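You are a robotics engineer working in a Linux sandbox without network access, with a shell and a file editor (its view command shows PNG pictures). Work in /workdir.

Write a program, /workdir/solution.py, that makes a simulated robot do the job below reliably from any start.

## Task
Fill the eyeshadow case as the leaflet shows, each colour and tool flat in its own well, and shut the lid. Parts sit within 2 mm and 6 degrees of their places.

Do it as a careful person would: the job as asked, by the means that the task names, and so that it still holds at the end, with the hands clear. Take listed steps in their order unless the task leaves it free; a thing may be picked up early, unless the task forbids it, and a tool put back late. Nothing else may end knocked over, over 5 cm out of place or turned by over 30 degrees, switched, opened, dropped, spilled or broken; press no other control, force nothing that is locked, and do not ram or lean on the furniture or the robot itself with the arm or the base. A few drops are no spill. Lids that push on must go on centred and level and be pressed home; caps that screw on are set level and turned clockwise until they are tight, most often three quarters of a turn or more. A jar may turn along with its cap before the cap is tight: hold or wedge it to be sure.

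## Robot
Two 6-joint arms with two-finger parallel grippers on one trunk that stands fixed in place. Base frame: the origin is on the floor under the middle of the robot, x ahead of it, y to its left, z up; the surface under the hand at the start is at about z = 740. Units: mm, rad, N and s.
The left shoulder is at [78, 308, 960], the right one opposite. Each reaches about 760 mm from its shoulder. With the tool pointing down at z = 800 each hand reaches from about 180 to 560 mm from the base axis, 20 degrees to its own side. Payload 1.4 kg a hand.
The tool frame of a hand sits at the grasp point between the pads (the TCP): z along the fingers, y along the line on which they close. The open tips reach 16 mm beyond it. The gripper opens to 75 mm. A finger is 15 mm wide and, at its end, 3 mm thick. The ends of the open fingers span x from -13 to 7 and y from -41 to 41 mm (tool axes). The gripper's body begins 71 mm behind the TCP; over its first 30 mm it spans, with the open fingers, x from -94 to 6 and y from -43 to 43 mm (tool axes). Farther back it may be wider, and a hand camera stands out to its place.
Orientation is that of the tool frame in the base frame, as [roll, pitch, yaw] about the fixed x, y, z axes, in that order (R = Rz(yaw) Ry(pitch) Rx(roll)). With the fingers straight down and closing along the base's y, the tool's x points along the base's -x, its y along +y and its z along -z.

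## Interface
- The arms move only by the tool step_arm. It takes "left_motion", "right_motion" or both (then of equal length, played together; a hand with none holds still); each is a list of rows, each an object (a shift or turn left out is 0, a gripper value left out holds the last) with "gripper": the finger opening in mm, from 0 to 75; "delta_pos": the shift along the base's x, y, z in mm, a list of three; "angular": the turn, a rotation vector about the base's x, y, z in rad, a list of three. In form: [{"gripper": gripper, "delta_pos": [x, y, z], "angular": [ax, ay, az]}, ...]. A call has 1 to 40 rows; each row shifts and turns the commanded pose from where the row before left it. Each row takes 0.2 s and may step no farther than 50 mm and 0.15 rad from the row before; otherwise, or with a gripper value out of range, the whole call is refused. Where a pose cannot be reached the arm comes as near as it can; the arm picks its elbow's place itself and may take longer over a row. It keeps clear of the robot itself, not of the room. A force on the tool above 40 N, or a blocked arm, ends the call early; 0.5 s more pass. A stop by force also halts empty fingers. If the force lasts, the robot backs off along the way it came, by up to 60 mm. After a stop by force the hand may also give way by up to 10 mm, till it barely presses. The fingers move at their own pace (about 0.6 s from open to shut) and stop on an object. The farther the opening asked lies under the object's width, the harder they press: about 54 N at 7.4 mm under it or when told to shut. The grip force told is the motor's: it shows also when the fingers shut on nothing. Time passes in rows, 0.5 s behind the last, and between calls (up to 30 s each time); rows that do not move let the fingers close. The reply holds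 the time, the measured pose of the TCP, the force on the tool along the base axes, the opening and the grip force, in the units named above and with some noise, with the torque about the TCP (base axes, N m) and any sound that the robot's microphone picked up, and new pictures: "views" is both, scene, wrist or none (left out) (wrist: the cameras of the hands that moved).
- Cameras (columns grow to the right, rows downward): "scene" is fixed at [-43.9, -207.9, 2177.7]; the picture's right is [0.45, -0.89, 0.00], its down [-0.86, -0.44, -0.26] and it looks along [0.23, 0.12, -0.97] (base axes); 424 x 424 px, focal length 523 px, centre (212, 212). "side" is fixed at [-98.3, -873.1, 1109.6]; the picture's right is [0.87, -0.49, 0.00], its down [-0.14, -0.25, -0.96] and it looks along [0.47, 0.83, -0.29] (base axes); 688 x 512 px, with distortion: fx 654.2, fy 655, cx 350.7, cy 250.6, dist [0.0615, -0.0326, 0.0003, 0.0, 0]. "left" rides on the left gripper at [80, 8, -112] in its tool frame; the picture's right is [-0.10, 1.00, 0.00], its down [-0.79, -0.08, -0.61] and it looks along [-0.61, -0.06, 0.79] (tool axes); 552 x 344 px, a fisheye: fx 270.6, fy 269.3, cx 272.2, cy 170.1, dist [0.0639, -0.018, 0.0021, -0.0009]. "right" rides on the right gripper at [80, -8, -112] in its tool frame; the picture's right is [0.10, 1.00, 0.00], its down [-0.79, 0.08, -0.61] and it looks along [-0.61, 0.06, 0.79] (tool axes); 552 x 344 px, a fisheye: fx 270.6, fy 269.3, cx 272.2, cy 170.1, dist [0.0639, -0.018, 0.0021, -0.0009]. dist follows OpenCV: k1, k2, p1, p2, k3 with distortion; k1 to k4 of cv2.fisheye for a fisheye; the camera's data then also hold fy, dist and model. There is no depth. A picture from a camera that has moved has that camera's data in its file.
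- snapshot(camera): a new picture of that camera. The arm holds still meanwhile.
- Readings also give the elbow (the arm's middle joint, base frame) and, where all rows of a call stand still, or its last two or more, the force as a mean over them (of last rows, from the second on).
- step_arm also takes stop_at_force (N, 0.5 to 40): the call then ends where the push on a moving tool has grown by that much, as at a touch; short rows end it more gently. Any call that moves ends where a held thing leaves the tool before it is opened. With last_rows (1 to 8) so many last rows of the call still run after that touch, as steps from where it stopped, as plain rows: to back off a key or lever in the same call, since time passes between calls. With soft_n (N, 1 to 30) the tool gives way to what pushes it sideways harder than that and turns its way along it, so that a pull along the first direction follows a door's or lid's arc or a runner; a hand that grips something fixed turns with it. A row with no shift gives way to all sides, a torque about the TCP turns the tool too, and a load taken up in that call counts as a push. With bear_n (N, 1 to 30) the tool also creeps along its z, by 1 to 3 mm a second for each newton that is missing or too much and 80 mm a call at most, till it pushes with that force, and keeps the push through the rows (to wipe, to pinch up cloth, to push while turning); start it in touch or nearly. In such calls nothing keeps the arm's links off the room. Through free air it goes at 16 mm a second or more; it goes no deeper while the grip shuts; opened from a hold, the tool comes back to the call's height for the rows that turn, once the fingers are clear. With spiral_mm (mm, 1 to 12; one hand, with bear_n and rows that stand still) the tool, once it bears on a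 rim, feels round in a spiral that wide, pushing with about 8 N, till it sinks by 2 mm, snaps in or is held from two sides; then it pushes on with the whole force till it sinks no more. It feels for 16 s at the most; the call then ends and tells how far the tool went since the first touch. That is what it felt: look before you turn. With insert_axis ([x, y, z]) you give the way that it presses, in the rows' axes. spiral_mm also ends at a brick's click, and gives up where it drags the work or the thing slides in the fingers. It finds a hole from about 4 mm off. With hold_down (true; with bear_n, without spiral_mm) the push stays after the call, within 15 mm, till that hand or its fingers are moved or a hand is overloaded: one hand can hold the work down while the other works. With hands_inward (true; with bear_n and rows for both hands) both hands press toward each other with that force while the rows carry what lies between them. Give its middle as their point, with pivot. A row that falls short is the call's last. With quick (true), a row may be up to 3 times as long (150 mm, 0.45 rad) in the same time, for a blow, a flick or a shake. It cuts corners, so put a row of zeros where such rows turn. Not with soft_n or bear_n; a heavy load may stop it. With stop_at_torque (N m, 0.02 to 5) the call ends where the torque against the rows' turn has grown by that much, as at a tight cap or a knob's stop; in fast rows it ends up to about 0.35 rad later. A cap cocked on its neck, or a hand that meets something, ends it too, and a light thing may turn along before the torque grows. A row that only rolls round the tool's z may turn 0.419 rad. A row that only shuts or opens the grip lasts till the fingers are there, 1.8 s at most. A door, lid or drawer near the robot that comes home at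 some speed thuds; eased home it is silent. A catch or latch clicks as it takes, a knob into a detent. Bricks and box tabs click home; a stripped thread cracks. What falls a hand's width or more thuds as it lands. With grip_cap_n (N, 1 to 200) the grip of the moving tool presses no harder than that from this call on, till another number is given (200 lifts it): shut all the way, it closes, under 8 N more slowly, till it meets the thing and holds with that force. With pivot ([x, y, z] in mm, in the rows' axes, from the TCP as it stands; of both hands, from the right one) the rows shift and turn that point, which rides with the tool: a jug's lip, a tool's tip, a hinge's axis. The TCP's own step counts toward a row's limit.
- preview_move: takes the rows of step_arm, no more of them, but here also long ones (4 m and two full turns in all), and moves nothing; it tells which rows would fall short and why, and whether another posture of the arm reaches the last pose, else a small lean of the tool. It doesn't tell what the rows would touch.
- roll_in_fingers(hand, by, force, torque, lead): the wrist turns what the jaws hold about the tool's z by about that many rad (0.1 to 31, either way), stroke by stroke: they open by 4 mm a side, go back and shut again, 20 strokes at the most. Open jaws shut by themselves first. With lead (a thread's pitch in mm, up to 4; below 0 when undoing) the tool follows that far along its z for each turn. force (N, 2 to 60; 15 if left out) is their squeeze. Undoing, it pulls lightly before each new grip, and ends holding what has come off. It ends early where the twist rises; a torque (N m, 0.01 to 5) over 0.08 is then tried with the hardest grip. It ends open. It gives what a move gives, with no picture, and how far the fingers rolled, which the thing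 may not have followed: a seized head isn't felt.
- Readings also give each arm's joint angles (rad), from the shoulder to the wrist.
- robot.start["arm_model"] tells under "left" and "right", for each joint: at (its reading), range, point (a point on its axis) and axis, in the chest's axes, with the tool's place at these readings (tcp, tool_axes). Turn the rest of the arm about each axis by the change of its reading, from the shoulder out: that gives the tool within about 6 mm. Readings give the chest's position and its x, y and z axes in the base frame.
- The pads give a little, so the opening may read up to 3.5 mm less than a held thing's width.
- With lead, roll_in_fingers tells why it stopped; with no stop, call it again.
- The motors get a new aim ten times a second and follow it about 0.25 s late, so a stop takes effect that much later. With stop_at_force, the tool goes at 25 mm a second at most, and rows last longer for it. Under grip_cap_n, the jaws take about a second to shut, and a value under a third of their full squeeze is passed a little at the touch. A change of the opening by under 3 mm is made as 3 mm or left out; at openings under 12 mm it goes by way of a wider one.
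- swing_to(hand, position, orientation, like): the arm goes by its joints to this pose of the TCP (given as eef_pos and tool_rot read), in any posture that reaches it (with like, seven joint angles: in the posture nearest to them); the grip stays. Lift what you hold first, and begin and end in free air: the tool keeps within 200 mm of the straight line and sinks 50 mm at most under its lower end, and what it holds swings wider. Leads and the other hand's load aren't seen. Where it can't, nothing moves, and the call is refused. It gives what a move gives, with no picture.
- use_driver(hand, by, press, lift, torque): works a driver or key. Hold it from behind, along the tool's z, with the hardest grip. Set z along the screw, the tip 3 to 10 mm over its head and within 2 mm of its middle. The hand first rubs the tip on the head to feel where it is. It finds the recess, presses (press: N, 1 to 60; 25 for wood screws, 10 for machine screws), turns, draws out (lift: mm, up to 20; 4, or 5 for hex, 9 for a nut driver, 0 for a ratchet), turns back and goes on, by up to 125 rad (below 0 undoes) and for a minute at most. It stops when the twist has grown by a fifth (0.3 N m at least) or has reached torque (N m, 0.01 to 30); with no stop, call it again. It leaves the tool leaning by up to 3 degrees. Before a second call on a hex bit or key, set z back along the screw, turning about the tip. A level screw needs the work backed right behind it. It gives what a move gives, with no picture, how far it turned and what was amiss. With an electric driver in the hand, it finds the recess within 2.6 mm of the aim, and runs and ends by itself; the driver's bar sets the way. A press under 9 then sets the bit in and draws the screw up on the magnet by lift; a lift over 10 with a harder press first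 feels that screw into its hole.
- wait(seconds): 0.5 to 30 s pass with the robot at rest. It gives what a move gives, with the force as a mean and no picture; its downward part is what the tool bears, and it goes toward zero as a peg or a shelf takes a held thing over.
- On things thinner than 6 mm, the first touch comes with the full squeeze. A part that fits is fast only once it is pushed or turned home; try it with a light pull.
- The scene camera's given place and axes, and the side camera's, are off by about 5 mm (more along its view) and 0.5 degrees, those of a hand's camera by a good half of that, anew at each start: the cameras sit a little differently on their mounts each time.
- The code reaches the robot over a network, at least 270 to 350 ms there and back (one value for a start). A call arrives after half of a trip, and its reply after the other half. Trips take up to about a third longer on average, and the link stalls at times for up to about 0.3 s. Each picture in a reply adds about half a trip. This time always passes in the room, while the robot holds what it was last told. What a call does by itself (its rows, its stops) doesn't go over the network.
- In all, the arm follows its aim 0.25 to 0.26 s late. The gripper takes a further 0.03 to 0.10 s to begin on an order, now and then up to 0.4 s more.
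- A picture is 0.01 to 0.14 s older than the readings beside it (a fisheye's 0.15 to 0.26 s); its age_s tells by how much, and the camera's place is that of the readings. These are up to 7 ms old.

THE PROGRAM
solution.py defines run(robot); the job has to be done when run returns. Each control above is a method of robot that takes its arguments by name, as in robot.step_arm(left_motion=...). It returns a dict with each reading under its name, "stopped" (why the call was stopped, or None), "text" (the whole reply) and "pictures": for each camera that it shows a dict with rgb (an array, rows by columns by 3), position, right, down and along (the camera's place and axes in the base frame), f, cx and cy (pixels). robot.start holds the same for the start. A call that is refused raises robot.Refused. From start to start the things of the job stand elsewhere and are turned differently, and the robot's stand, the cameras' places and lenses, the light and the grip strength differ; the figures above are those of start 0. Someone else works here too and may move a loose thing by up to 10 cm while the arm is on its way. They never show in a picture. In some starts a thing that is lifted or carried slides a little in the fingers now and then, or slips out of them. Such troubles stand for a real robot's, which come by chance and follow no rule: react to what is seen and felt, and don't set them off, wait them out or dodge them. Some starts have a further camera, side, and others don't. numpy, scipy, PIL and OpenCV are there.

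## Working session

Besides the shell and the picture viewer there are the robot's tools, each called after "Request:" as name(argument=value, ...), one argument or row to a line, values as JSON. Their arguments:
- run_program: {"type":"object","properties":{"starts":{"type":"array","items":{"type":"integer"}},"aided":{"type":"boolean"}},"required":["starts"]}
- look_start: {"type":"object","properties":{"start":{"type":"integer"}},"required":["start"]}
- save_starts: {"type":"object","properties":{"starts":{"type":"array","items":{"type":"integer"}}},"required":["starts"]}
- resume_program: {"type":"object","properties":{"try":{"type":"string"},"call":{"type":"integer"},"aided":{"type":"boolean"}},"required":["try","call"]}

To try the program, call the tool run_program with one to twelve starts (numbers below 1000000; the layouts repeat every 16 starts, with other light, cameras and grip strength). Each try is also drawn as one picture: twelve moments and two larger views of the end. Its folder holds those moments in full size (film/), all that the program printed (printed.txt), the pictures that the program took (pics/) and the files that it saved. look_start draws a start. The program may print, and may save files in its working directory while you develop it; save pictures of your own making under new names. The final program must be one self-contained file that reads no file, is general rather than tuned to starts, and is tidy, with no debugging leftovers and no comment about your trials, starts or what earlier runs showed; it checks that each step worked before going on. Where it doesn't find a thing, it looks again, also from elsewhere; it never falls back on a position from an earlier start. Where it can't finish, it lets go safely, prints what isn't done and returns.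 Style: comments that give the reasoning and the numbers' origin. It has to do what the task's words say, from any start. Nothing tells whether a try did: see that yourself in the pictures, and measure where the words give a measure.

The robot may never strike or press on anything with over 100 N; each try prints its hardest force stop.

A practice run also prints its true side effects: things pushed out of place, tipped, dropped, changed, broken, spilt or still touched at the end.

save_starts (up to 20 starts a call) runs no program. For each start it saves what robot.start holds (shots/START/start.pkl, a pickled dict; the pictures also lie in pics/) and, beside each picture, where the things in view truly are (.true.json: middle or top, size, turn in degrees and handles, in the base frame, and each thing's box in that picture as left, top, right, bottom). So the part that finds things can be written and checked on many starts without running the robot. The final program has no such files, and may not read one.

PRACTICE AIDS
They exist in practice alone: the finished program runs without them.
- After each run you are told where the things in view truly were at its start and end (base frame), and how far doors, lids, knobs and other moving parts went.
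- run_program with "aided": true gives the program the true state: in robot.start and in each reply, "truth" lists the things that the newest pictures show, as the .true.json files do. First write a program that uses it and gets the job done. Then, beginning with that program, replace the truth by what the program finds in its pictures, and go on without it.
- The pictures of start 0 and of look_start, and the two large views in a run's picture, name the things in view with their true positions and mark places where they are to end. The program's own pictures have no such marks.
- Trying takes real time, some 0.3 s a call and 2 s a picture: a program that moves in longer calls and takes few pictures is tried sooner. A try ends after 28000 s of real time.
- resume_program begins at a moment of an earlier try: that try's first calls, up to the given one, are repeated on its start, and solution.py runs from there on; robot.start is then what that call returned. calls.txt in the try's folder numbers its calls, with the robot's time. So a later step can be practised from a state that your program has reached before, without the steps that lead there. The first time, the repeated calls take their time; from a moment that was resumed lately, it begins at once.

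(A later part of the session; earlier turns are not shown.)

Request:
run_program(
  starts=[128,129,130,131,132,133,134,135,136,138,139,142],
  aided=true,
)

```text
start 128: the program ran to its end; ended at 1736 s after 650 calls; force stops 0; side effects: none; picture: runs/039_start128/film.png
truly, at the start (base frame, mm): white eyeshadow pan middle [409.0, 74.0, 756.0], turned -85.0 degrees; yellow eyeshadow pan middle [584.0, 82.0, 756.0], turned 83.0 degrees; orange eyeshadow pan middle [306.0, 136.0, 756.0], turned -115.0 degrees; red eyeshadow pan middle [473.0, 132.0, 756.0], turned -11.0 degrees; pink eyeshadow pan middle [459.0, 210.0, 756.0], turned -121.0 degrees; purple eyeshadow pan middle [583.0, 199.0, 756.0], turned 99.0 degrees; green eyeshadow pan middle [473.0, 74.0, 756.0], turned 26.0 degrees; teal eyeshadow pan middle [361.0, 93.0, 756.0], turned 172.0 degrees; blue eyeshadow pan middle [288.0, 212.0, 756.0], turned 119.0 degrees; grey eyeshadow pan middle [548.0, 154.0, 756.0], turned 86.0 degrees; brown eyeshadow pan middle [271.0, 28.0, 751.0], turned 13.0 degrees; black eyeshadow pan middle [409.0, 170.0, 756.0], turned -106.0 degrees; deep pearl pan middle [290.0, -457.0, 754.0], turned 44.0 degrees; deep champagne pan middle [358.0, -453.0, 755.0], turned 158.0 degrees; deep rose pan middle [351.0, -350.0, 756.0], turned 84.0 degrees; deep bronze pan middle [447.0, -443.0, 756.0], turned -169.0 degrees
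truly, at the end (base frame, mm): white eyeshadow pan middle [400.0, -2.0, 760.0], turned -139.0 degrees; yellow eyeshadow pan middle [400.0, -44.0, 760.0], turned 59.0 degrees; orange eyeshadow pan middle [400.0, -87.0, 760.0], turned -130.0 degrees; red eyeshadow pan middle [400.0, -129.0, 760.0], turned -40.0 degrees; pink eyeshadow pan middle [400.0, -171.0, 760.0], turned 167.0 degrees; purple eyeshadow pan middle [400.0, -213.0, 760.0], turned 53.0 degrees; green eyeshadow pan middle [357.0, -3.0, 760.0], turned 55.0 degrees; teal eyeshadow pan middle [357.0, -45.0, 760.0], turned 157.0 degrees; blue eyeshadow pan middle [357.0, -87.0, 760.0], turned 101.0 degrees; grey eyeshadow pan middle [357.0, -129.0, 760.0], turned 67.0 degrees; brown eyeshadow pan middle [357.0, -171.0, 760.0], turned -37.0 degrees; black eyeshadow pan middle [357.0, -213.0, 760.0], turned -131.0 degrees; deep pearl pan middle [443.0, -13.0, 760.0], turned 90.0 degrees; deep champagne pan middle [443.0, -76.0, 760.0], turned -90.0 degrees; deep rose pan middle [443.0, -139.0, 760.0], turned 90.0 degrees; deep bronze pan middle [443.0, -202.0, 760.0], turned -90.0 degrees
The case is filled and shut.

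start 129: the program ran to its end; ended at 1944 s after 711 calls; force stops 0; side effects: none; picture: runs/039_start129/film.png
truly, at the start (base frame, mm): white eyeshadow pan middle [409.0, 74.0, 756.0], turned -85.0 degrees; yellow eyeshadow pan middle [537.0, 190.0, 756.0], turned 63.0 degrees; orange eyeshadow pan middle [412.0, 239.0, 751.0], turned -77.0 degrees; red eyeshadow pan middle [473.0, 132.0, 756.0], turned -11.0 degrees; pink eyeshadow pan middle [585.0, 236.0, 752.0], turned -179.0 degrees; purple eyeshadow pan middle [700.0, 130.0, 745.0], turned 60.0 degrees; green eyeshadow pan middle [473.0, 74.0, 756.0], turned 26.0 degrees; teal eyeshadow pan middle [293.0, 79.0, 756.0], turned 80.0 degrees; blue eyeshadow pan middle [338.0, 240.0, 751.0], turned 105.0 degrees; grey eyeshadow pan middle [589.0, 52.0, 756.0], turned -122.0 degrees; brown eyeshadow pan middle [363.0, 194.0, 756.0], turned -105.0 degrees; black eyeshadow pan middle [290.0, 128.0, 756.0], turned 22.0 degrees; deep pearl pan middle [424.0, -288.0, 756.0], turned -67.0 degrees; deep champagne pan middle [415.0, -457.0, 752.0], turned -177.0 degrees; deep rose pan middle [421.0, -364.0, 756.0], turned -177.0 degrees; deep bronze pan middle [269.0, -287.0, 754.0], turned 91.0 degrees
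truly, at the end (base frame, mm): white eyeshadow pan middle [405.0, -3.0, 760.0], turned -109.0 degrees; yellow eyeshadow pan middle [404.0, -45.0, 760.0], turned -45.0 degrees; orange eyeshadow pan middle [403.0, -87.0, 760.0], turned -26.0 degrees; red eyeshadow pan middle [402.0, -130.0, 760.0], turned -41.0 degrees; pink eyeshadow pan middle [401.0, -172.0, 760.0], turned 12.0 degrees; purple eyeshadow pan middle [400.0, -213.0, 760.0], turned -27.0 degrees; green eyeshadow pan middle [361.0, -2.0, 760.0], turned -10.0 degrees; teal eyeshadow pan middle [361.0, -45.0, 760.0], turned 74.0 degrees; blue eyeshadow pan middle [360.0, -86.0, 760.0], turned 132.0 degrees; grey eyeshadow pan middle [359.0, -128.0, 760.0], turned -121.0 degrees; brown eyeshadow pan middle [358.0, -171.0, 760.0], turned -143.0 degrees; black eyeshadow pan middle [357.0, -212.0, 760.0], turned -58.0 degrees; deep pearl pan middle [448.0, -15.0, 760.0], turned -91.0 degrees; deep champagne pan middle [446.0, -78.0, 760.0], turned -91.0 degrees; deep rose pan middle [445.0, -141.0, 760.0], turned -91.0 degrees; deep bronze pan middle [443.0, -204.0, 760.0], turned 89.0 degrees
The case is filled and shut.

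start 130: the program ran to its end; ended at 1916 s after 683 calls; force stops 0; side effects: none; picture: runs/039_start130/film.png
truly, at the start (base frame, mm): white eyeshadow pan middle [603.0, 341.0, 750.0], turned 63.0 degrees; yellow eyeshadow pan middle [759.0, 239.0, 745.0], turned 172.0 degrees; orange eyeshadow pan middle [505.0, 337.0, 752.0], turned -97.0 degrees; red eyeshadow pan middle [348.0, 259.0, 756.0], turned -107.0 degrees; pink eyeshadow pan middle [520.0, 173.0, 756.0], turned 110.0 degrees; purple eyeshadow pan middle [641.0, 157.0, 756.0], turned -179.0 degrees; green eyeshadow pan middle [323.0, 167.0, 752.0], turned 165.0 degrees; teal eyeshadow pan middle [513.0, 239.0, 756.0], turned 62.0 degrees; blue eyeshadow pan middle [439.0, 329.0, 756.0], turned -113.0 degrees; grey eyeshadow pan middle [628.0, 209.0, 756.0], turned 43.0 degrees; brown eyeshadow pan middle [406.0, 270.0, 756.0], turned -134.0 degrees; black eyeshadow pan middle [459.0, 232.0, 756.0], turned -122.0 degrees; deep pearl pan middle [482.0, -278.0, 756.0], turned 173.0 degrees; deep champagne pan middle [490.0, -331.0, 756.0], turned -11.0 degrees; deep rose pan middle [407.0, -279.0, 756.0], turned 72.0 degrees; deep bronze pan middle [321.0, -23.0, 753.0], turned -180.0 degrees
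truly, at the end (base frame, mm): white eyeshadow pan middle [450.0, 96.0, 760.0], turned 4.0 degrees; yellow eyeshadow pan middle [450.0, 55.0, 760.0], turned 139.0 degrees; orange eyeshadow pan middle [450.0, 12.0, 760.0], turned 83.0 degrees; red eyeshadow pan middle [449.0, -30.0, 760.0], turned -140.0 degrees; pink eyeshadow pan middle [449.0, -72.0, 760.0], turned 81.0 degrees; purple eyeshadow pan middle [449.0, -114.0, 760.0], turned -167.0 degrees; green eyeshadow pan middle [407.0, 96.0, 760.0], turned 180.0 degrees; teal eyeshadow pan middle [406.0, 55.0, 760.0], turned -11.0 degrees; blue eyeshadow pan middle [406.0, 12.0, 760.0], turned 156.0 degrees; grey eyeshadow pan middle [406.0, -29.0, 760.0], turned 9.0 degrees; brown eyeshadow pan middle [406.0, -72.0, 760.0], turned -177.0 degrees; black eyeshadow pan middle [406.0, -113.0, 760.0], turned -163.0 degrees; deep pearl pan middle [493.0, 86.0, 760.0], turned -90.0 degrees; deep champagne pan middle [492.0, 23.0, 760.0], turned 90.0 degrees; deep rose pan middle [492.0, -40.0, 760.0], turned 90.0 degrees; deep bronze pan middle [492.0, -104.0, 760.0], turned -91.0 degrees
The case is filled and shut.

start 131: the program ran to its end; ended at 1728 s after 646 calls; force stops 0; side effects: none; picture: runs/039_start131/film.png
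truly, at the start (base frame, mm): white eyeshadow pan middle [225.0, 60.0, 753.0], turned 155.0 degrees; yellow eyeshadow pan middle [622.0, 207.0, 745.0], turned -6.0 degrees; orange eyeshadow pan middle [239.0, 178.0, 756.0], turned -39.0 degrees; red eyeshadow pan middle [444.0, 171.0, 756.0], turned -94.0 degrees; pink eyeshadow pan middle [338.0, 183.0, 756.0], turned 20.0 degrees; purple eyeshadow pan middle [484.0, 247.0, 756.0], turned -126.0 degrees; green eyeshadow pan middle [429.0, 236.0, 756.0], turned 46.0 degrees; teal eyeshadow pan middle [421.0, 104.0, 756.0], turned -91.0 degrees; blue eyeshadow pan middle [378.0, 290.0, 753.0], turned 4.0 degrees; grey eyeshadow pan middle [557.0, 249.0, 756.0], turned 128.0 degrees; brown eyeshadow pan middle [303.0, 261.0, 756.0], turned -176.0 degrees; black eyeshadow pan middle [225.0, 288.0, 751.0], turned 6.0 degrees; deep pearl pan middle [255.0, -371.0, 756.0], turned -165.0 degrees; deep champagne pan middle [349.0, -395.0, 756.0], turned 80.0 degrees; deep rose pan middle [238.0, -243.0, 756.0], turned -131.0 degrees; deep bronze pan middle [220.0, -98.0, 753.0], turned -129.0 degrees
truly, at the end (base frame, mm): white eyeshadow pan middle [352.0, 47.0, 760.0], turned -142.0 degrees; yellow eyeshadow pan middle [352.0, 5.0, 760.0], turned -56.0 degrees; orange eyeshadow pan middle [351.0, -37.0, 760.0], turned -55.0 degrees; red eyeshadow pan middle [351.0, -79.0, 760.0], turned -127.0 degrees; pink eyeshadow pan middle [351.0, -121.0, 760.0], turned -13.0 degrees; purple eyeshadow pan middle [350.0, -163.0, 760.0], turned -177.0 degrees; green eyeshadow pan middle [309.0, 47.0, 760.0], turned 12.0 degrees; teal eyeshadow pan middle [308.0, 5.0, 760.0], turned -46.0 degrees; blue eyeshadow pan middle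 [308.0, -37.0, 760.0], turned -68.0 degrees; grey eyeshadow pan middle [308.0, -78.0, 760.0], turned 33.0 degrees; brown eyeshadow pan middle [308.0, -121.0, 760.0], turned 93.0 degrees; black eyeshadow pan middle [307.0, -163.0, 760.0], turned 23.0 degrees; deep pearl pan middle [394.0, 36.0, 760.0], turned -90.0 degrees; deep champagne pan middle [394.0, -27.0, 760.0], turned 89.0 degrees; deep rose pan middle [394.0, -90.0, 760.0], turned -90.0 degrees; deep bronze pan middle [393.0, -153.0, 760.0], turned -91.0 degrees
The case is filled and shut.

start 132: the program ran to its end; ended at 1495 s after 565 calls; force stops 0; side effects: none; picture: runs/039_start132/film.png
truly, at the start (base frame, mm): white eyeshadow pan middle [240.0, 226.0, 756.0], turned -120.0 degrees; yellow eyeshadow pan middle [543.0, 291.0, 756.0], turned -30.0 degrees; orange eyeshadow pan middle [309.0, 252.0, 756.0], turned -35.0 degrees; red eyeshadow pan middle [373.0, 315.0, 756.0], turned -110.0 degrees; pink eyeshadow pan middle [225.0, 152.0, 753.0], turned -86.0 degrees; purple eyeshadow pan middle [463.0, 238.0, 756.0], turned -54.0 degrees; green eyeshadow pan middle [225.0, 308.0, 753.0], turned 50.0 degrees; teal eyeshadow pan middle [325.0, 328.0, 756.0], turned 115.0 degrees; blue eyeshadow pan middle [372.0, 268.0, 756.0], turned -117.0 degrees; grey eyeshadow pan middle [598.0, 264.0, 745.0], turned -164.0 degrees; brown eyeshadow pan middle [352.0, 167.0, 756.0], turned 14.0 degrees; black eyeshadow pan middle [367.0, 215.0, 756.0], turned 46.0 degrees; deep pearl pan middle [236.0, -343.0, 756.0], turned 69.0 degrees; deep champagne pan middle [287.0, -334.0, 756.0], turned -96.0 degrees; deep rose pan middle [403.0, -358.0, 753.0], turned 12.0 degrees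; deep bronze pan middle [385.0, -207.0, 756.0], turned -96.0 degrees
truly, at the end (base frame, mm): white eyeshadow pan middle [351.0, 99.0, 760.0], turned -96.0 degrees; yellow eyeshadow pan middle [350.0, 57.0, 760.0], turned -50.0 degrees; orange eyeshadow pan middle [351.0, 14.0, 760.0], turned -89.0 degrees; red eyeshadow pan middle [351.0, -28.0, 760.0], turned -159.0 degrees; pink eyeshadow pan middle [351.0, -70.0, 760.0], turned -86.0 degrees; purple eyeshadow pan middle [350.0, -112.0, 760.0], turned -102.0 degrees; green eyeshadow pan middle [308.0, 98.0, 760.0], turned 87.0 degrees; teal eyeshadow pan middle [308.0, 56.0, 760.0], turned 69.0 degrees; blue eyeshadow pan middle [308.0, 14.0, 760.0], turned -160.0 degrees; grey eyeshadow pan middle [307.0, -28.0, 760.0], turned 175.0 degrees; brown eyeshadow pan middle [308.0, -70.0, 760.0], turned -18.0 degrees; black eyeshadow pan middle [308.0, -112.0, 760.0], turned 2.0 degrees; deep pearl pan middle [394.0, 88.0, 760.0], turned 90.0 degrees; deep champagne pan middle [393.0, 25.0, 760.0], turned -90.0 degrees; deep rose pan middle [393.0, -38.0, 760.0], turned -90.0 degrees; deep bronze pan middle [393.0, -102.0, 760.0], turned -90.0 degrees
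The case is filled and shut.

start 133: the program ran to its end; ended at 1982 s after 730 calls; force stops 0; side effects: none; picture: runs/039_start133/film.png
truly, at the start (base frame, mm): white eyeshadow pan middle [571.0, 154.0, 756.0], turned -175.0 degrees; yellow eyeshadow pan middle [655.0, 252.0, 756.0], turned 148.0 degrees; orange eyeshadow pan middle [601.0, 286.0, 752.0], turned -72.0 degrees; red eyeshadow pan middle [531.0, 206.0, 756.0], turned 126.0 degrees; pink eyeshadow pan middle [524.0, 257.0, 756.0], turned -170.0 degrees; purple eyeshadow pan middle [639.0, 165.0, 756.0], turned 141.0 degrees; green eyeshadow pan middle [558.0, 107.0, 756.0], turned 72.0 degrees; teal eyeshadow pan middle [425.0, 244.0, 756.0], turned 3.0 degrees; blue eyeshadow pan middle [370.0, 151.0, 751.0], turned -4.0 degrees; grey eyeshadow pan middle [601.0, 229.0, 756.0], turned -30.0 degrees; brown eyeshadow pan middle [458.0, 196.0, 756.0], turned 146.0 degrees; black eyeshadow pan middle [375.0, 241.0, 753.0], turned -95.0 degrees; deep pearl pan middle [406.0, -356.0, 756.0], turned -61.0 degrees; deep champagne pan middle [524.0, -378.0, 756.0], turned -123.0 degrees; deep rose pan middle [411.0, -298.0, 756.0], turned 0.0 degrees; deep bronze pan middle [372.0, -99.0, 753.0], turned -62.0 degrees
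truly, at the end (base frame, mm): white eyeshadow pan middle [502.0, 50.0, 760.0], turned 171.0 degrees; yellow eyeshadow pan middle [502.0, 7.0, 760.0], turned 115.0 degrees; orange eyeshadow pan middle [501.0, -35.0, 760.0], turned 157.0 degrees; red eyeshadow pan middle [500.0, -77.0, 760.0], turned 96.0 degrees; pink eyeshadow pan middle [499.0, -118.0, 760.0], turned -170.0 degrees; purple eyeshadow pan middle [499.0, -160.0, 760.0], turned 33.0 degrees; green eyeshadow pan middle [459.0, 50.0, 760.0], turned 76.0 degrees; teal eyeshadow pan middle [459.0, 8.0, 760.0], turned -25.0 degrees; blue eyeshadow pan middle [458.0, -34.0, 760.0], turned -31.0 degrees; grey eyeshadow pan middle [457.0, -76.0, 760.0], turned -65.0 degrees; brown eyeshadow pan middle [456.0, -118.0, 760.0], turned 115.0 degrees; black eyeshadow pan middle [455.0, -160.0, 760.0], turned -109.0 degrees; deep pearl pan middle [545.0, 38.0, 760.0], turned -91.0 degrees; deep champagne pan middle [544.0, -25.0, 760.0], turned -91.0 degrees; deep rose pan middle [542.0, -88.0, 760.0], turned 89.0 degrees; deep bronze pan middle [542.0, -151.0, 760.0], turned -91.0 degrees
The case is filled and shut.

start 134: the program ran to its end; ended at 1630 s after 610 calls; force stops 0; side effects: none; picture: runs/039_start134/film.png
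truly, at the start (base frame, mm): white eyeshadow pan middle [434.0, 152.0, 756.0], turned 26.0 degrees; yellow eyeshadow pan middle [487.0, 240.0, 756.0], turned 63.0 degrees; orange eyeshadow pan middle [294.0, 249.0, 756.0], turned 148.0 degrees; red eyeshadow pan middle [258.0, 195.0, 756.0], turned 75.0 degrees; pink eyeshadow pan middle [558.0, 276.0, 756.0], turned -137.0 degrees; purple eyeshadow pan middle [552.0, 210.0, 756.0], turned 115.0 degrees; green eyeshadow pan middle [503.0, 289.0, 751.0], turned 51.0 degrees; teal eyeshadow pan middle [222.0, 103.0, 751.0], turned -112.0 degrees; blue eyeshadow pan middle [314.0, 142.0, 756.0], turned -155.0 degrees; grey eyeshadow pan middle [527.0, 116.0, 756.0], turned 27.0 degrees; brown eyeshadow pan middle [360.0, 176.0, 756.0], turned 173.0 degrees; black eyeshadow pan middle [249.0, 278.0, 756.0], turned 89.0 degrees; deep pearl pan middle [350.0, -364.0, 756.0], turned -44.0 degrees; deep champagne pan middle [246.0, -409.0, 752.0], turned -171.0 degrees; deep rose pan middle [246.0, -255.0, 756.0], turned -161.0 degrees; deep bronze pan middle [275.0, -334.0, 756.0], turned 19.0 degrees
truly, at the end (base frame, mm): white eyeshadow pan middle [351.0, 49.0, 760.0], turned -8.0 degrees; yellow eyeshadow pan middle [350.0, 7.0, 760.0], turned 26.0 degrees; orange eyeshadow pan middle [351.0, -35.0, 760.0], turned 111.0 degrees; red eyeshadow pan middle [350.0, -77.0, 760.0], turned 126.0 degrees; pink eyeshadow pan middle [350.0, -119.0, 760.0], turned 80.0 degrees; purple eyeshadow pan middle [350.0, -161.0, 760.0], turned 67.0 degrees; green eyeshadow pan middle [307.0, 49.0, 760.0], turned -69.0 degrees; teal eyeshadow pan middle [308.0, 7.0, 760.0], turned -112.0 degrees; blue eyeshadow pan middle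 [307.0, -35.0, 760.0], turned -177.0 degrees; grey eyeshadow pan middle [307.0, -77.0, 760.0], turned -114.0 degrees; brown eyeshadow pan middle [307.0, -119.0, 760.0], turned 136.0 degrees; black eyeshadow pan middle [306.0, -161.0, 760.0], turned -50.0 degrees; deep pearl pan middle [394.0, 39.0, 760.0], turned 89.0 degrees; deep champagne pan middle [393.0, -25.0, 760.0], turned -90.0 degrees; deep rose pan middle [393.0, -88.0, 760.0], turned -91.0 degrees; deep bronze pan middle [393.0, -151.0, 760.0], turned 90.0 degrees
The case is filled and shut.

start 135: the program ran to its end; ended at 1644 s after 626 calls; force stops 0; side effects: none; picture: runs/039_start135/film.png
truly, at the start (base frame, mm): white eyeshadow pan middle [296.0, 100.0, 756.0], turned -65.0 degrees; yellow eyeshadow pan middle [525.0, 125.0, 756.0], turned -137.0 degrees; orange eyeshadow pan middle [272.0, 52.0, 751.0], turned -68.0 degrees; red eyeshadow pan middle [398.0, 77.0, 756.0], turned 138.0 degrees; pink eyeshadow pan middle [274.0, -2.0, 752.0], turned 105.0 degrees; purple eyeshadow pan middle [537.0, 200.0, 756.0], turned -144.0 degrees; green eyeshadow pan middle [473.0, 74.0, 756.0], turned 26.0 degrees; teal eyeshadow pan middle [275.0, 162.0, 753.0], turned 127.0 degrees; blue eyeshadow pan middle [473.0, 190.0, 756.0], turned -48.0 degrees; grey eyeshadow pan middle [593.0, 119.0, 756.0], turned 29.0 degrees; brown eyeshadow pan middle [294.0, 237.0, 752.0], turned 153.0 degrees; black eyeshadow pan middle [370.0, 225.0, 756.0], turned -150.0 degrees; deep pearl pan middle [340.0, -340.0, 756.0], turned -80.0 degrees; deep champagne pan middle [322.0, -416.0, 756.0], turned -105.0 degrees; deep rose pan middle [274.0, -97.0, 754.0], turned 104.0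 degrees; deep bronze pan middle [401.0, -290.0, 756.0], turned -56.0 degrees
truly, at the end (base frame, mm): white eyeshadow pan middle [402.0, -2.0, 760.0], turned -51.0 degrees; yellow eyeshadow pan middle [402.0, -44.0, 760.0], turned -89.0 degrees; orange eyeshadow pan middle [402.0, -86.0, 760.0], turned -25.0 degrees; red eyeshadow pan middle [402.0, -128.0, 760.0], turned 119.0 degrees; pink eyeshadow pan middle [401.0, -170.0, 760.0], turned 105.0 degrees; purple eyeshadow pan middle [401.0, -212.0, 760.0], turned 170.0 degrees; green eyeshadow pan middle [359.0, -2.0, 760.0], turned 9.0 degrees; teal eyeshadow pan middle [359.0, -44.0, 760.0], turned 24.0 degrees; blue eyeshadow pan middle [359.0, -86.0, 760.0], turned -87.0 degrees; grey eyeshadow pan middle [358.0, -127.0, 760.0], turned -7.0 degrees; brown eyeshadow pan middle [359.0, -170.0, 760.0], turned 169.0 degrees; black eyeshadow pan middle [358.0, -212.0, 760.0], turned 82.0 degrees; deep pearl pan middle [445.0, -12.0, 760.0], turned -90.0 degrees; deep champagne pan middle [445.0, -75.0, 760.0], turned -89.0 degrees; deep rose pan middle [445.0, -139.0, 760.0], turned -90.0 degrees; deep bronze pan middle [444.0, -202.0, 760.0], turned -90.0 degrees
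The case is filled and shut.

start 136: the program ran to its end; ended at 1601 s after 594 calls; force stops 0; side effects: none; picture: runs/039_start136/film.png
truly, at the start (base frame, mm): white eyeshadow pan middle [404.0, 151.0, 756.0], turned -145.0 degrees; yellow eyeshadow pan middle [569.0, 172.0, 756.0], turned 66.0 degrees; orange eyeshadow pan middle [290.0, 220.0, 756.0], turned 38.0 degrees; red eyeshadow pan middle [473.0, 132.0, 756.0], turned -11.0 degrees; pink eyeshadow pan middle [343.0, 236.0, 752.0], turned -158.0 degrees; purple eyeshadow pan middle [596.0, 64.0, 756.0], turned 24.0 degrees; green eyeshadow pan middle [365.0, 56.0, 756.0], turned -83.0 degrees; teal eyeshadow pan middle [327.0, 170.0, 756.0], turned -161.0 degrees; blue eyeshadow pan middle [469.0, 217.0, 756.0], turned -18.0 degrees; grey eyeshadow pan middle [536.0, 115.0, 756.0], turned 56.0 degrees; brown eyeshadow pan middle [339.0, 116.0, 756.0], turned -81.0 degrees; black eyeshadow pan middle [270.0, -36.0, 751.0], turned -57.0 degrees; deep pearl pan middle [310.0, -384.0, 756.0], turned 114.0 degrees; deep champagne pan middle [371.0, -443.0, 756.0], turned -167.0 degrees; deep rose pan middle [340.0, -307.0, 756.0], turned -87.0 degrees; deep bronze pan middle [274.0, -143.0, 753.0], turned -90.0 degrees
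truly, at the end (base frame, mm): white eyeshadow pan middle [402.0, -3.0, 760.0], turned -164.0 degrees; yellow eyeshadow pan middle [402.0, -45.0, 760.0], turned -38.0 degrees; orange eyeshadow pan middle [402.0, -87.0, 760.0], turned 37.0 degrees; red eyeshadow pan middle [401.0, -129.0, 760.0], turned -42.0 degrees; pink eyeshadow pan middle [400.0, -171.0, 760.0], turned 178.0 degrees; purple eyeshadow pan middle [400.0, -213.0, 760.0], turned 19.0 degrees; green eyeshadow pan middle [360.0, -3.0, 760.0], turned -91.0 degrees; teal eyeshadow pan middle [359.0, -45.0, 760.0], turned 175.0 degrees; blue eyeshadow pan middle [359.0, -87.0, 760.0], turned -151.0 degrees; grey eyeshadow pan middle [358.0, -129.0, 760.0], turned 20.0 degrees; brown eyeshadow pan middle [358.0, -171.0, 760.0], turned -106.0 degrees; black eyeshadow pan middle [357.0, -213.0, 760.0], turned -81.0 degrees; deep pearl pan middle [445.0, -14.0, 760.0], turned -90.0 degrees; deep champagne pan middle [445.0, -77.0, 760.0], turned -91.0 degrees; deep rose pan middle [444.0, -140.0, 760.0], turned -91.0 degrees; deep bronze pan middle [443.0, -203.0, 760.0], turned -91.0 degrees
The case is filled and shut.

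start 138: the program ran to its end; ended at 2863 s after 1029 calls; force stops 0; side effects: none; picture: runs/039_start138/film.png
truly, at the start (base frame, mm): white eyeshadow pan middle [374.0, 237.0, 751.0], turned 88.0 degrees; yellow eyeshadow pan middle [691.0, 83.0, 756.0], turned -31.0 degrees; orange eyeshadow pan middle [370.0, 61.0, 753.0], turned -93.0 degrees; red eyeshadow pan middle [533.0, 239.0, 751.0], turned 92.0 degrees; pink eyeshadow pan middle [370.0, 189.0, 754.0], turned -90.0 degrees; purple eyeshadow pan middle [746.0, 201.0, 745.0], turned -125.0 degrees; green eyeshadow pan middle [510.0, 124.0, 756.0], turned -103.0 degrees; teal eyeshadow pan middle [562.0, 95.0, 756.0], turned 41.0 degrees; blue eyeshadow pan middle [460.0, 114.0, 756.0], turned 95.0 degrees; grey eyeshadow pan middle [620.0, 95.0, 756.0], turned -91.0 degrees; brown eyeshadow pan middle [453.0, 241.0, 750.0], turned 104.0 degrees; black eyeshadow pan middle [353.0, 111.0, 744.0], turned 82.0 degrees; deep pearl pan middle [464.0, -513.0, 744.0], turned 0.0 degrees; deep champagne pan middle [580.0, -432.0, 756.0], turned 168.0 degrees; deep rose pan middle [389.0, -381.0, 756.0], turned -101.0 degrees; deep bronze pan middle [517.0, -329.0, 756.0], turned 16.0 degrees
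truly, at the end (base frame, mm): white eyeshadow pan middle [501.0, -3.0, 760.0], turned 90.0 degrees; yellow eyeshadow pan middle [502.0, -45.0, 760.0], turned -69.0 degrees; orange eyeshadow pan middle [501.0, -87.0, 760.0], turned -139.0 degrees; red eyeshadow pan middle [501.0, -129.0, 760.0], turned 12.0 degrees; pink eyeshadow pan middle [502.0, -171.0, 760.0], turned 122.0 degrees; purple eyeshadow pan middle [761.0, 225.0, 745.0], turned -140.0 degrees; green eyeshadow pan middle [459.0, -3.0, 760.0], turned -138.0 degrees; teal eyeshadow pan middle [459.0, -45.0, 760.0], turned 59.0 degrees; blue eyeshadow pan middle [459.0, -87.0, 760.0], turned 80.0 degrees; grey eyeshadow pan middle [458.0, -130.0, 760.0], turned -128.0 degrees; brown eyeshadow pan middle [458.0, -171.0, 760.0], turned -107.0 degrees; black eyeshadow pan middle [459.0, -213.0, 760.0], turned 177.0 degrees; deep pearl pan middle [544.0, -13.0, 760.0], turned 90.0 degrees; deep champagne pan middle [544.0, -77.0, 760.0], turned -89.0 degrees; deep rose pan middle [545.0, -140.0, 760.0], turned -89.0 degrees; deep bronze pan middle [545.0, -203.0, 760.0], turned 90.0 degrees
The purple has to wait: no hand can take the purple.
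The purple has to wait: no hand can take the purple.
The purple has to wait: no hand can take the purple.
Not done: the lid is open, and these are not in their wells: purple.

start 139: the program ran to its end; ended at 2077 s after 716 calls; force stops 4, the hardest at 40 N; side effects: none; picture: runs/039_start139/film.png
truly, at the start (base frame, mm): white eyeshadow pan middle [334.0, 369.0, 756.0], turned 76.0 degrees; yellow eyeshadow pan middle [619.0, 269.0, 756.0], turned 5.0 degrees; orange eyeshadow pan middle [354.0, 305.0, 756.0], turned -107.0 degrees; red eyeshadow pan middle [433.0, 387.0, 752.0], turned 164.0 degrees; pink eyeshadow pan middle [407.0, 284.0, 756.0], turned -121.0 degrees; purple eyeshadow pan middle [642.0, 207.0, 756.0], turned 6.0 degrees; green eyeshadow pan middle [523.0, 224.0, 756.0], turned 26.0 degrees; teal eyeshadow pan middle [380.0, 359.0, 756.0], turned 1.0 degrees; blue eyeshadow pan middle [456.0, 226.0, 756.0], turned 70.0 degrees; grey eyeshadow pan middle [735.0, 278.0, 745.0], turned -124.0 degrees; brown eyeshadow pan middle [360.0, 212.0, 756.0], turned -137.0 degrees; black eyeshadow pan middle [456.0, 332.0, 756.0], turned 47.0 degrees; deep pearl pan middle [543.0, -288.0, 756.0], turned -142.0 degrees; deep champagne pan middle [357.0, -255.0, 756.0], turned -39.0 degrees; deep rose pan middle [360.0, -175.0, 756.0], turned 143.0 degrees; deep bronze pan middle [438.0, -248.0, 756.0], turned 159.0 degrees
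truly, at the end (base frame, mm): white eyeshadow pan middle [432.0, 152.0, 760.0], turned 47.0 degrees; yellow eyeshadow pan middle [436.0, 110.0, 760.0], turned -10.0 degrees; orange eyeshadow pan middle [440.0, 68.0, 760.0], turned -152.0 degrees; red eyeshadow pan middle [445.0, 27.0, 760.0], turned 50.0 degrees; pink eyeshadow pan middle [449.0, -15.0, 760.0], turned -152.0 degrees; purple eyeshadow pan middle [453.0, -57.0, 760.0], turned -136.0 degrees; green eyeshadow pan middle [388.0, 147.0, 760.0], turned -50.0 degrees; teal eyeshadow pan middle [393.0, 106.0, 760.0], turned -42.0 degrees; blue eyeshadow pan middle [397.0, 64.0, 760.0], turned 89.0 degrees; grey eyeshadow pan middle [402.0, 22.0, 760.0], turned -169.0 degrees; brown eyeshadow pan middle [406.0, -20.0, 760.0], turned -163.0 degrees; black eyeshadow pan middle [411.0, -61.0, 760.0], turned -65.0 degrees; deep pearl pan middle [475.0, 146.0, 760.0], turned -84.0 degrees; deep champagne pan middle [482.0, 83.0, 760.0], turned 96.0 degrees; deep rose pan middle [489.0, 21.0, 760.0], turned 96.0 degrees; deep bronze pan middle [495.0, -42.0, 760.0], turned -84.0 degrees
The case is filled and shut.

start 142: the program ran to its end; ended at 2002 s after 715 calls; force stops 0; side effects: none; picture: runs/039_start142/film.png
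truly, at the start (base frame, mm): white eyeshadow pan middle [478.0, 213.0, 756.0], turned -41.0 degrees; yellow eyeshadow pan middle [524.0, 115.0, 756.0], turned -170.0 degrees; orange eyeshadow pan middle [281.0, -79.0, 756.0], turned -18.0 degrees; red eyeshadow pan middle [270.0, 14.0, 753.0], turned 85.0 degrees; pink eyeshadow pan middle [357.0, 182.0, 756.0], turned -67.0 degrees; purple eyeshadow pan middle [504.0, 64.0, 756.0], turned -75.0 degrees; green eyeshadow pan middle [275.0, -177.0, 753.0], turned -167.0 degrees; teal eyeshadow pan middle [305.0, 240.0, 753.0], turned -177.0 degrees; blue eyeshadow pan middle [292.0, 76.0, 756.0], turned -61.0 degrees; grey eyeshadow pan middle [643.0, 167.0, 745.0], turned 29.0 degrees; brown eyeshadow pan middle [423.0, 124.0, 756.0], turned -26.0 degrees; black eyeshadow pan middle [536.0, 236.0, 752.0], turned 1.0 degrees; deep pearl pan middle [381.0, -424.0, 756.0], turned 138.0 degrees; deep champagne pan middle [269.0, -253.0, 753.0], turned 125.0 degrees; deep rose pan middle [473.0, -424.0, 756.0], turned -35.0 degrees; deep bronze pan middle [328.0, -323.0, 756.0], turned 101.0 degrees
truly, at the end (base frame, mm): white eyeshadow pan middle [401.0, -1.0, 760.0], turned -101.0 degrees; yellow eyeshadow pan middle [401.0, -43.0, 760.0], turned -124.0 degrees; orange eyeshadow pan middle [401.0, -85.0, 760.0], turned -15.0 degrees; red eyeshadow pan middle [401.0, -127.0, 760.0], turned -180.0 degrees; pink eyeshadow pan middle [400.0, -169.0, 760.0], turned -98.0 degrees; purple eyeshadow pan middle [401.0, -211.0, 760.0], turned -104.0 degrees; green eyeshadow pan middle [359.0, -1.0, 760.0], turned -170.0 degrees; teal eyeshadow pan middle [359.0, -43.0, 760.0], turned -17.0 degrees; blue eyeshadow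 pan middle [358.0, -85.0, 760.0], turned -69.0 degrees; grey eyeshadow pan middle [358.0, -126.0, 760.0], turned -15.0 degrees; brown eyeshadow pan middle [358.0, -169.0, 760.0], turned -133.0 degrees; black eyeshadow pan middle [357.0, -211.0, 760.0], turned -165.0 degrees; deep pearl pan middle [444.0, -12.0, 760.0], turned -91.0 degrees; deep champagne pan middle [444.0, -75.0, 760.0], turned 90.0 degrees; deep rose pan middle [444.0, -138.0, 760.0], turned -90.0 degrees; deep bronze pan middle [443.0, -201.0, 760.0], turned 90.0 degrees
The case is filled and shut.
```

```bash
cd /workdir; grep -n "purple\|shove\|level" runs/039_start138/log.txt | grep -v " note " | cut -c1-230 | head -90
```

```text
409:392 1098 shove 0.14 [198.2  196.91   1.37] [218.76 184.03   4.93] [140.02 210.28   4.93] [ 0.76 -0.25 -0.6 ] [-0.57  0.19 -0.8 ] 15.48
410:394 1126 shove sight ([ 1.29 -3.38 -0.  ] -0.61 0.98)
412:396 1132   level [-0.83 -0.18 -0.74]
413:398 1143 shoved [ 3.08 -3.01  1.97]
493:510 1444 shove 3.73 [-137.47  221.43  -10.48] [-141.27  199.61   -1.22] [-140.44  232.6    -1.22] [ 0.29 -0.18 -0.94] [ 0.02  0.98 -0.18] 204.42
494:512 1469 shove sight ([-2.39 -0.81 -0.  ] -0.53 0.83)
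496:514 1476 shoved [-2.93 -1.99 -4.3 ]
690:739 2094 found purple [256.29 313.47 -10.54] [-0. -0.  1.] -19.60 True 2.30
691:739 2094 plan purple inf None False
692:739 2094 plan purple inf None False
693:739 2094 shove 5.16 [256.29 313.47 -10.54] [248.44 288.62  -6.66] [255.86 341.1   -6.66] [ 0.77 -0.11 -0.63] [ 0.62 -0.09  0.78] 4.74
694:741 2105 shove sight ([ 1.67  0.73 -0.  ] -0.29 0.77)
696:743 2114 shoved [-1.72 -5.43 -9.18]
700:751 2132 found purple [266.91 340.02 -10.57] [-0. -0.  1.] -19.60 True 1.69
701:751 2132 plan purple inf None False
702:751 2132 plan purple inf None False
703:751 2132 shove 11.64 [266.91 340.02 -10.57] [261.02 314.79  -7.5 ] [264.39 347.62  -7.5 ] [ 0.81 -0.08 -0.57] [ 0.57 -0.06  0.82] 4.76
705:754 2146 shove sight ([ 5.59 -0.1  -0.  ] -0.70 0.75)
706:754 2146 FAILED purple no hand can take the purple
980:969 2688 found purple [266.12 339.7  -10.62] [-0. -0.  1.] -19.60 True 1.77
981:969 2688 plan purple inf None False
982:969 2688 plan purple inf None False
983:969 2688 shove -2.98 [266.12 339.7  -10.62] [271.72 345.7   -7.24] [209.84 378.43  -7.24] [ 0.85 -0.09 -0.52] [-0.49  0.26 -0.83] 2.15
985:972 2700 shove sight ([ 5.9  -2.67 -0.  ] -0.44 0.83)
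986:972 2700 FAILED purple no hand can take the purple
1047:1004 2787 found purple [267.12 339.7  -10.59] [-0. -0.  1.] -19.60 True 1.83
1048:1004 2787 plan purple inf None False
1049:1004 2787 plan purple inf None False
1050:1004 2787 shove 11.70 [267.12 339.7  -10.59] [261.22 314.47  -7.5 ] [264.59 347.3   -7.5 ] [ 0.81 -0.08 -0.57] [ 0.57 -0.06  0.82] 4.53
1051:1006 2800 shove sight ([ 4.93  0.54 -0.  ] -0.65 0.77)
1052:1006 2800 FAILED purple no hand can take the purple
```

```bash
cd /workdir; grep -n "STOPPED\|TEXT\|NOT \|LOST\|FAILED\|case found\|swept\|pressed\|straddles\|backed\|tight" runs/039_start139/log.txt | cut -c1-330; python3 dev/an.py 039 2>&1 | cut -c1-250 | tail -40
```

```text
314:286 844 TEXT (stopped in row 4 (left hand): the force on the tool passed its limit at 40 N (the readings are from after the stop); the commanded pose is now the measured one)
315:286 844 STOPPED stopped in row 4 (left hand): the force on the tool passed its limit at 40 N (the readings are from after the stop); the commanded pose is now the measured one left [241.65 240.49  -1.13] [ 0.46 -0.03 -0.89] [ 2. 80. 27. 42. 90. -0.]
328:299 892 TEXT (stopped in row 9 (left hand): the force on the tool passed its limit at 40 N (the readings are from after the stop); the commanded pose is now the measured one)
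329:299 892 STOPPED stopped in row 9 (left hand): the force on the tool passed its limit at 40 N (the readings are from after the stop); the commanded pose is now the measured one left [256.7  241.64  13.36] [ 0.52 -0.01 -0.86] [ 2. 79. 27. 39. 91.  0.]
346:319 966 TEXT (stopped in row 9 (left hand): the force on the tool passed its limit at 40 N (the readings are from after the stop); the commanded pose is now the measured one)
347:319 966 STOPPED stopped in row 9 (left hand): the force on the tool passed its limit at 40 N (the readings are from after the stop); the commanded pose is now the measured one left [240.68 239.84  -8.66] [ 0.46 -0.02 -0.89] [ 2. 80. 28. 40. 90.  0.]
369:348 1054 TEXT (stopped in row 14 (left hand): the force on the tool passed its limit at 40 N (the readings are from after the stop); the commanded pose is now the measured one)
370:348 1054 STOPPED stopped in row 14 (left hand): the force on the tool passed its limit at 40 N (the readings are from after the stop); the commanded pose is now the measured one left [251.8  248.48  21.29] [ 0.48 -0.23 -0.85] [ -1.  78.  27.  42.  77. -26.]
832:708 2043 straddles [-2.34  1.7   0.08] (-4.00 0.20 1.80)
833:709 2049 swept [15.73 16.84  6.26] (2.20 4.20 1.30)
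834:710 2051 backed [20.47  3.38 -0.94] (-3.30 -0.50 0.80)
835:713 2066 TEXT (heard: click)
836:714 2070 pressed 7.50 True (-0.90 0.50 12.50)
bronz  43sn |220rtrrCEsd?
white  76sn |246lt(gone)rrCEssdd?
grey  445sn |268l*l*SSn |280ltrr(STOPPED)n |294lltr(STOPPED)n |314llt(gone)r(STOPPED)n |330ll(gone)n |345ll(STOPPED)n |355l*l*tbrrCPn |381ltrrrCEsd?
yello  49sn |401ltrrrCEsd?
orang  49sn |420ltrrrCEsdd?
red  91sn |444l*l*rCPn |458ltrrCEsdd?
pink  52sn |479ltrrCEsddd?
purpl  298sn |504llSSn |521llSSn |540llSSn |552ltrrrrCEsdd?
green  51sn |576ltrrCEsdd?
teal  42sn |596ltrrCEsd?
blue  51sn |617ltrrrCEsd?
brown  45sn |636ltrrCEsdd?
black  52sn |657ltrrCEsddd?
709 2049 swept [15.73 16.84  6.26] (2.20 4.20 1.30)
714 2070 pressed 7.50 True (-0.90 0.50 12.50)
716 2077 END cpu 396.00
??????????????????????
appli  131sn |59r*rnrtrrrCEsd??
brush  65sn |85rtrrrrCEsddd??
penci  52sn |112rtrrCEsd??
pearl  48sn |134rtrrCEsdd?
champ  181sn |158r*r*rCPn |196rtrrCEsdd?
rose  62sn |221rtrrCEssdd?
bronz  54sn |243rtrrCEssddd?
white  113sn |282ltrrrCEsddd?
grey  48sn |306ltrrCEsd?
yello  47sn |324ltrrrCEsd?
orang  57sn |345rtrrCEsdd?
red  304sn |411l*l*brCPn |428l*l*rCPn |444ltrrCEsd?
pink  43sn |463ltrrCEsd?
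purpl  56sn |483ltrrrrrCEsd?
green  117sn |512r*r*rrCPn |528rtrrrCEsd?
teal  146sn |561l*l*brCPn |578ltrrCEsdd?
blue  45sn |598ltrrCEsdd?
brown  49sn |619ltrrCEsdd?
black  107sn |642l*l*rCPn |656rtrrCEsddd?
708 1973 swept [ 17.38 -15.24   9.08] (2.40 -4.70 3.00)
713 1995 pressed 7.65 True (-0.10 -0.80 17.10)
715 2002 END cpu 322.33
???????????????????????
```

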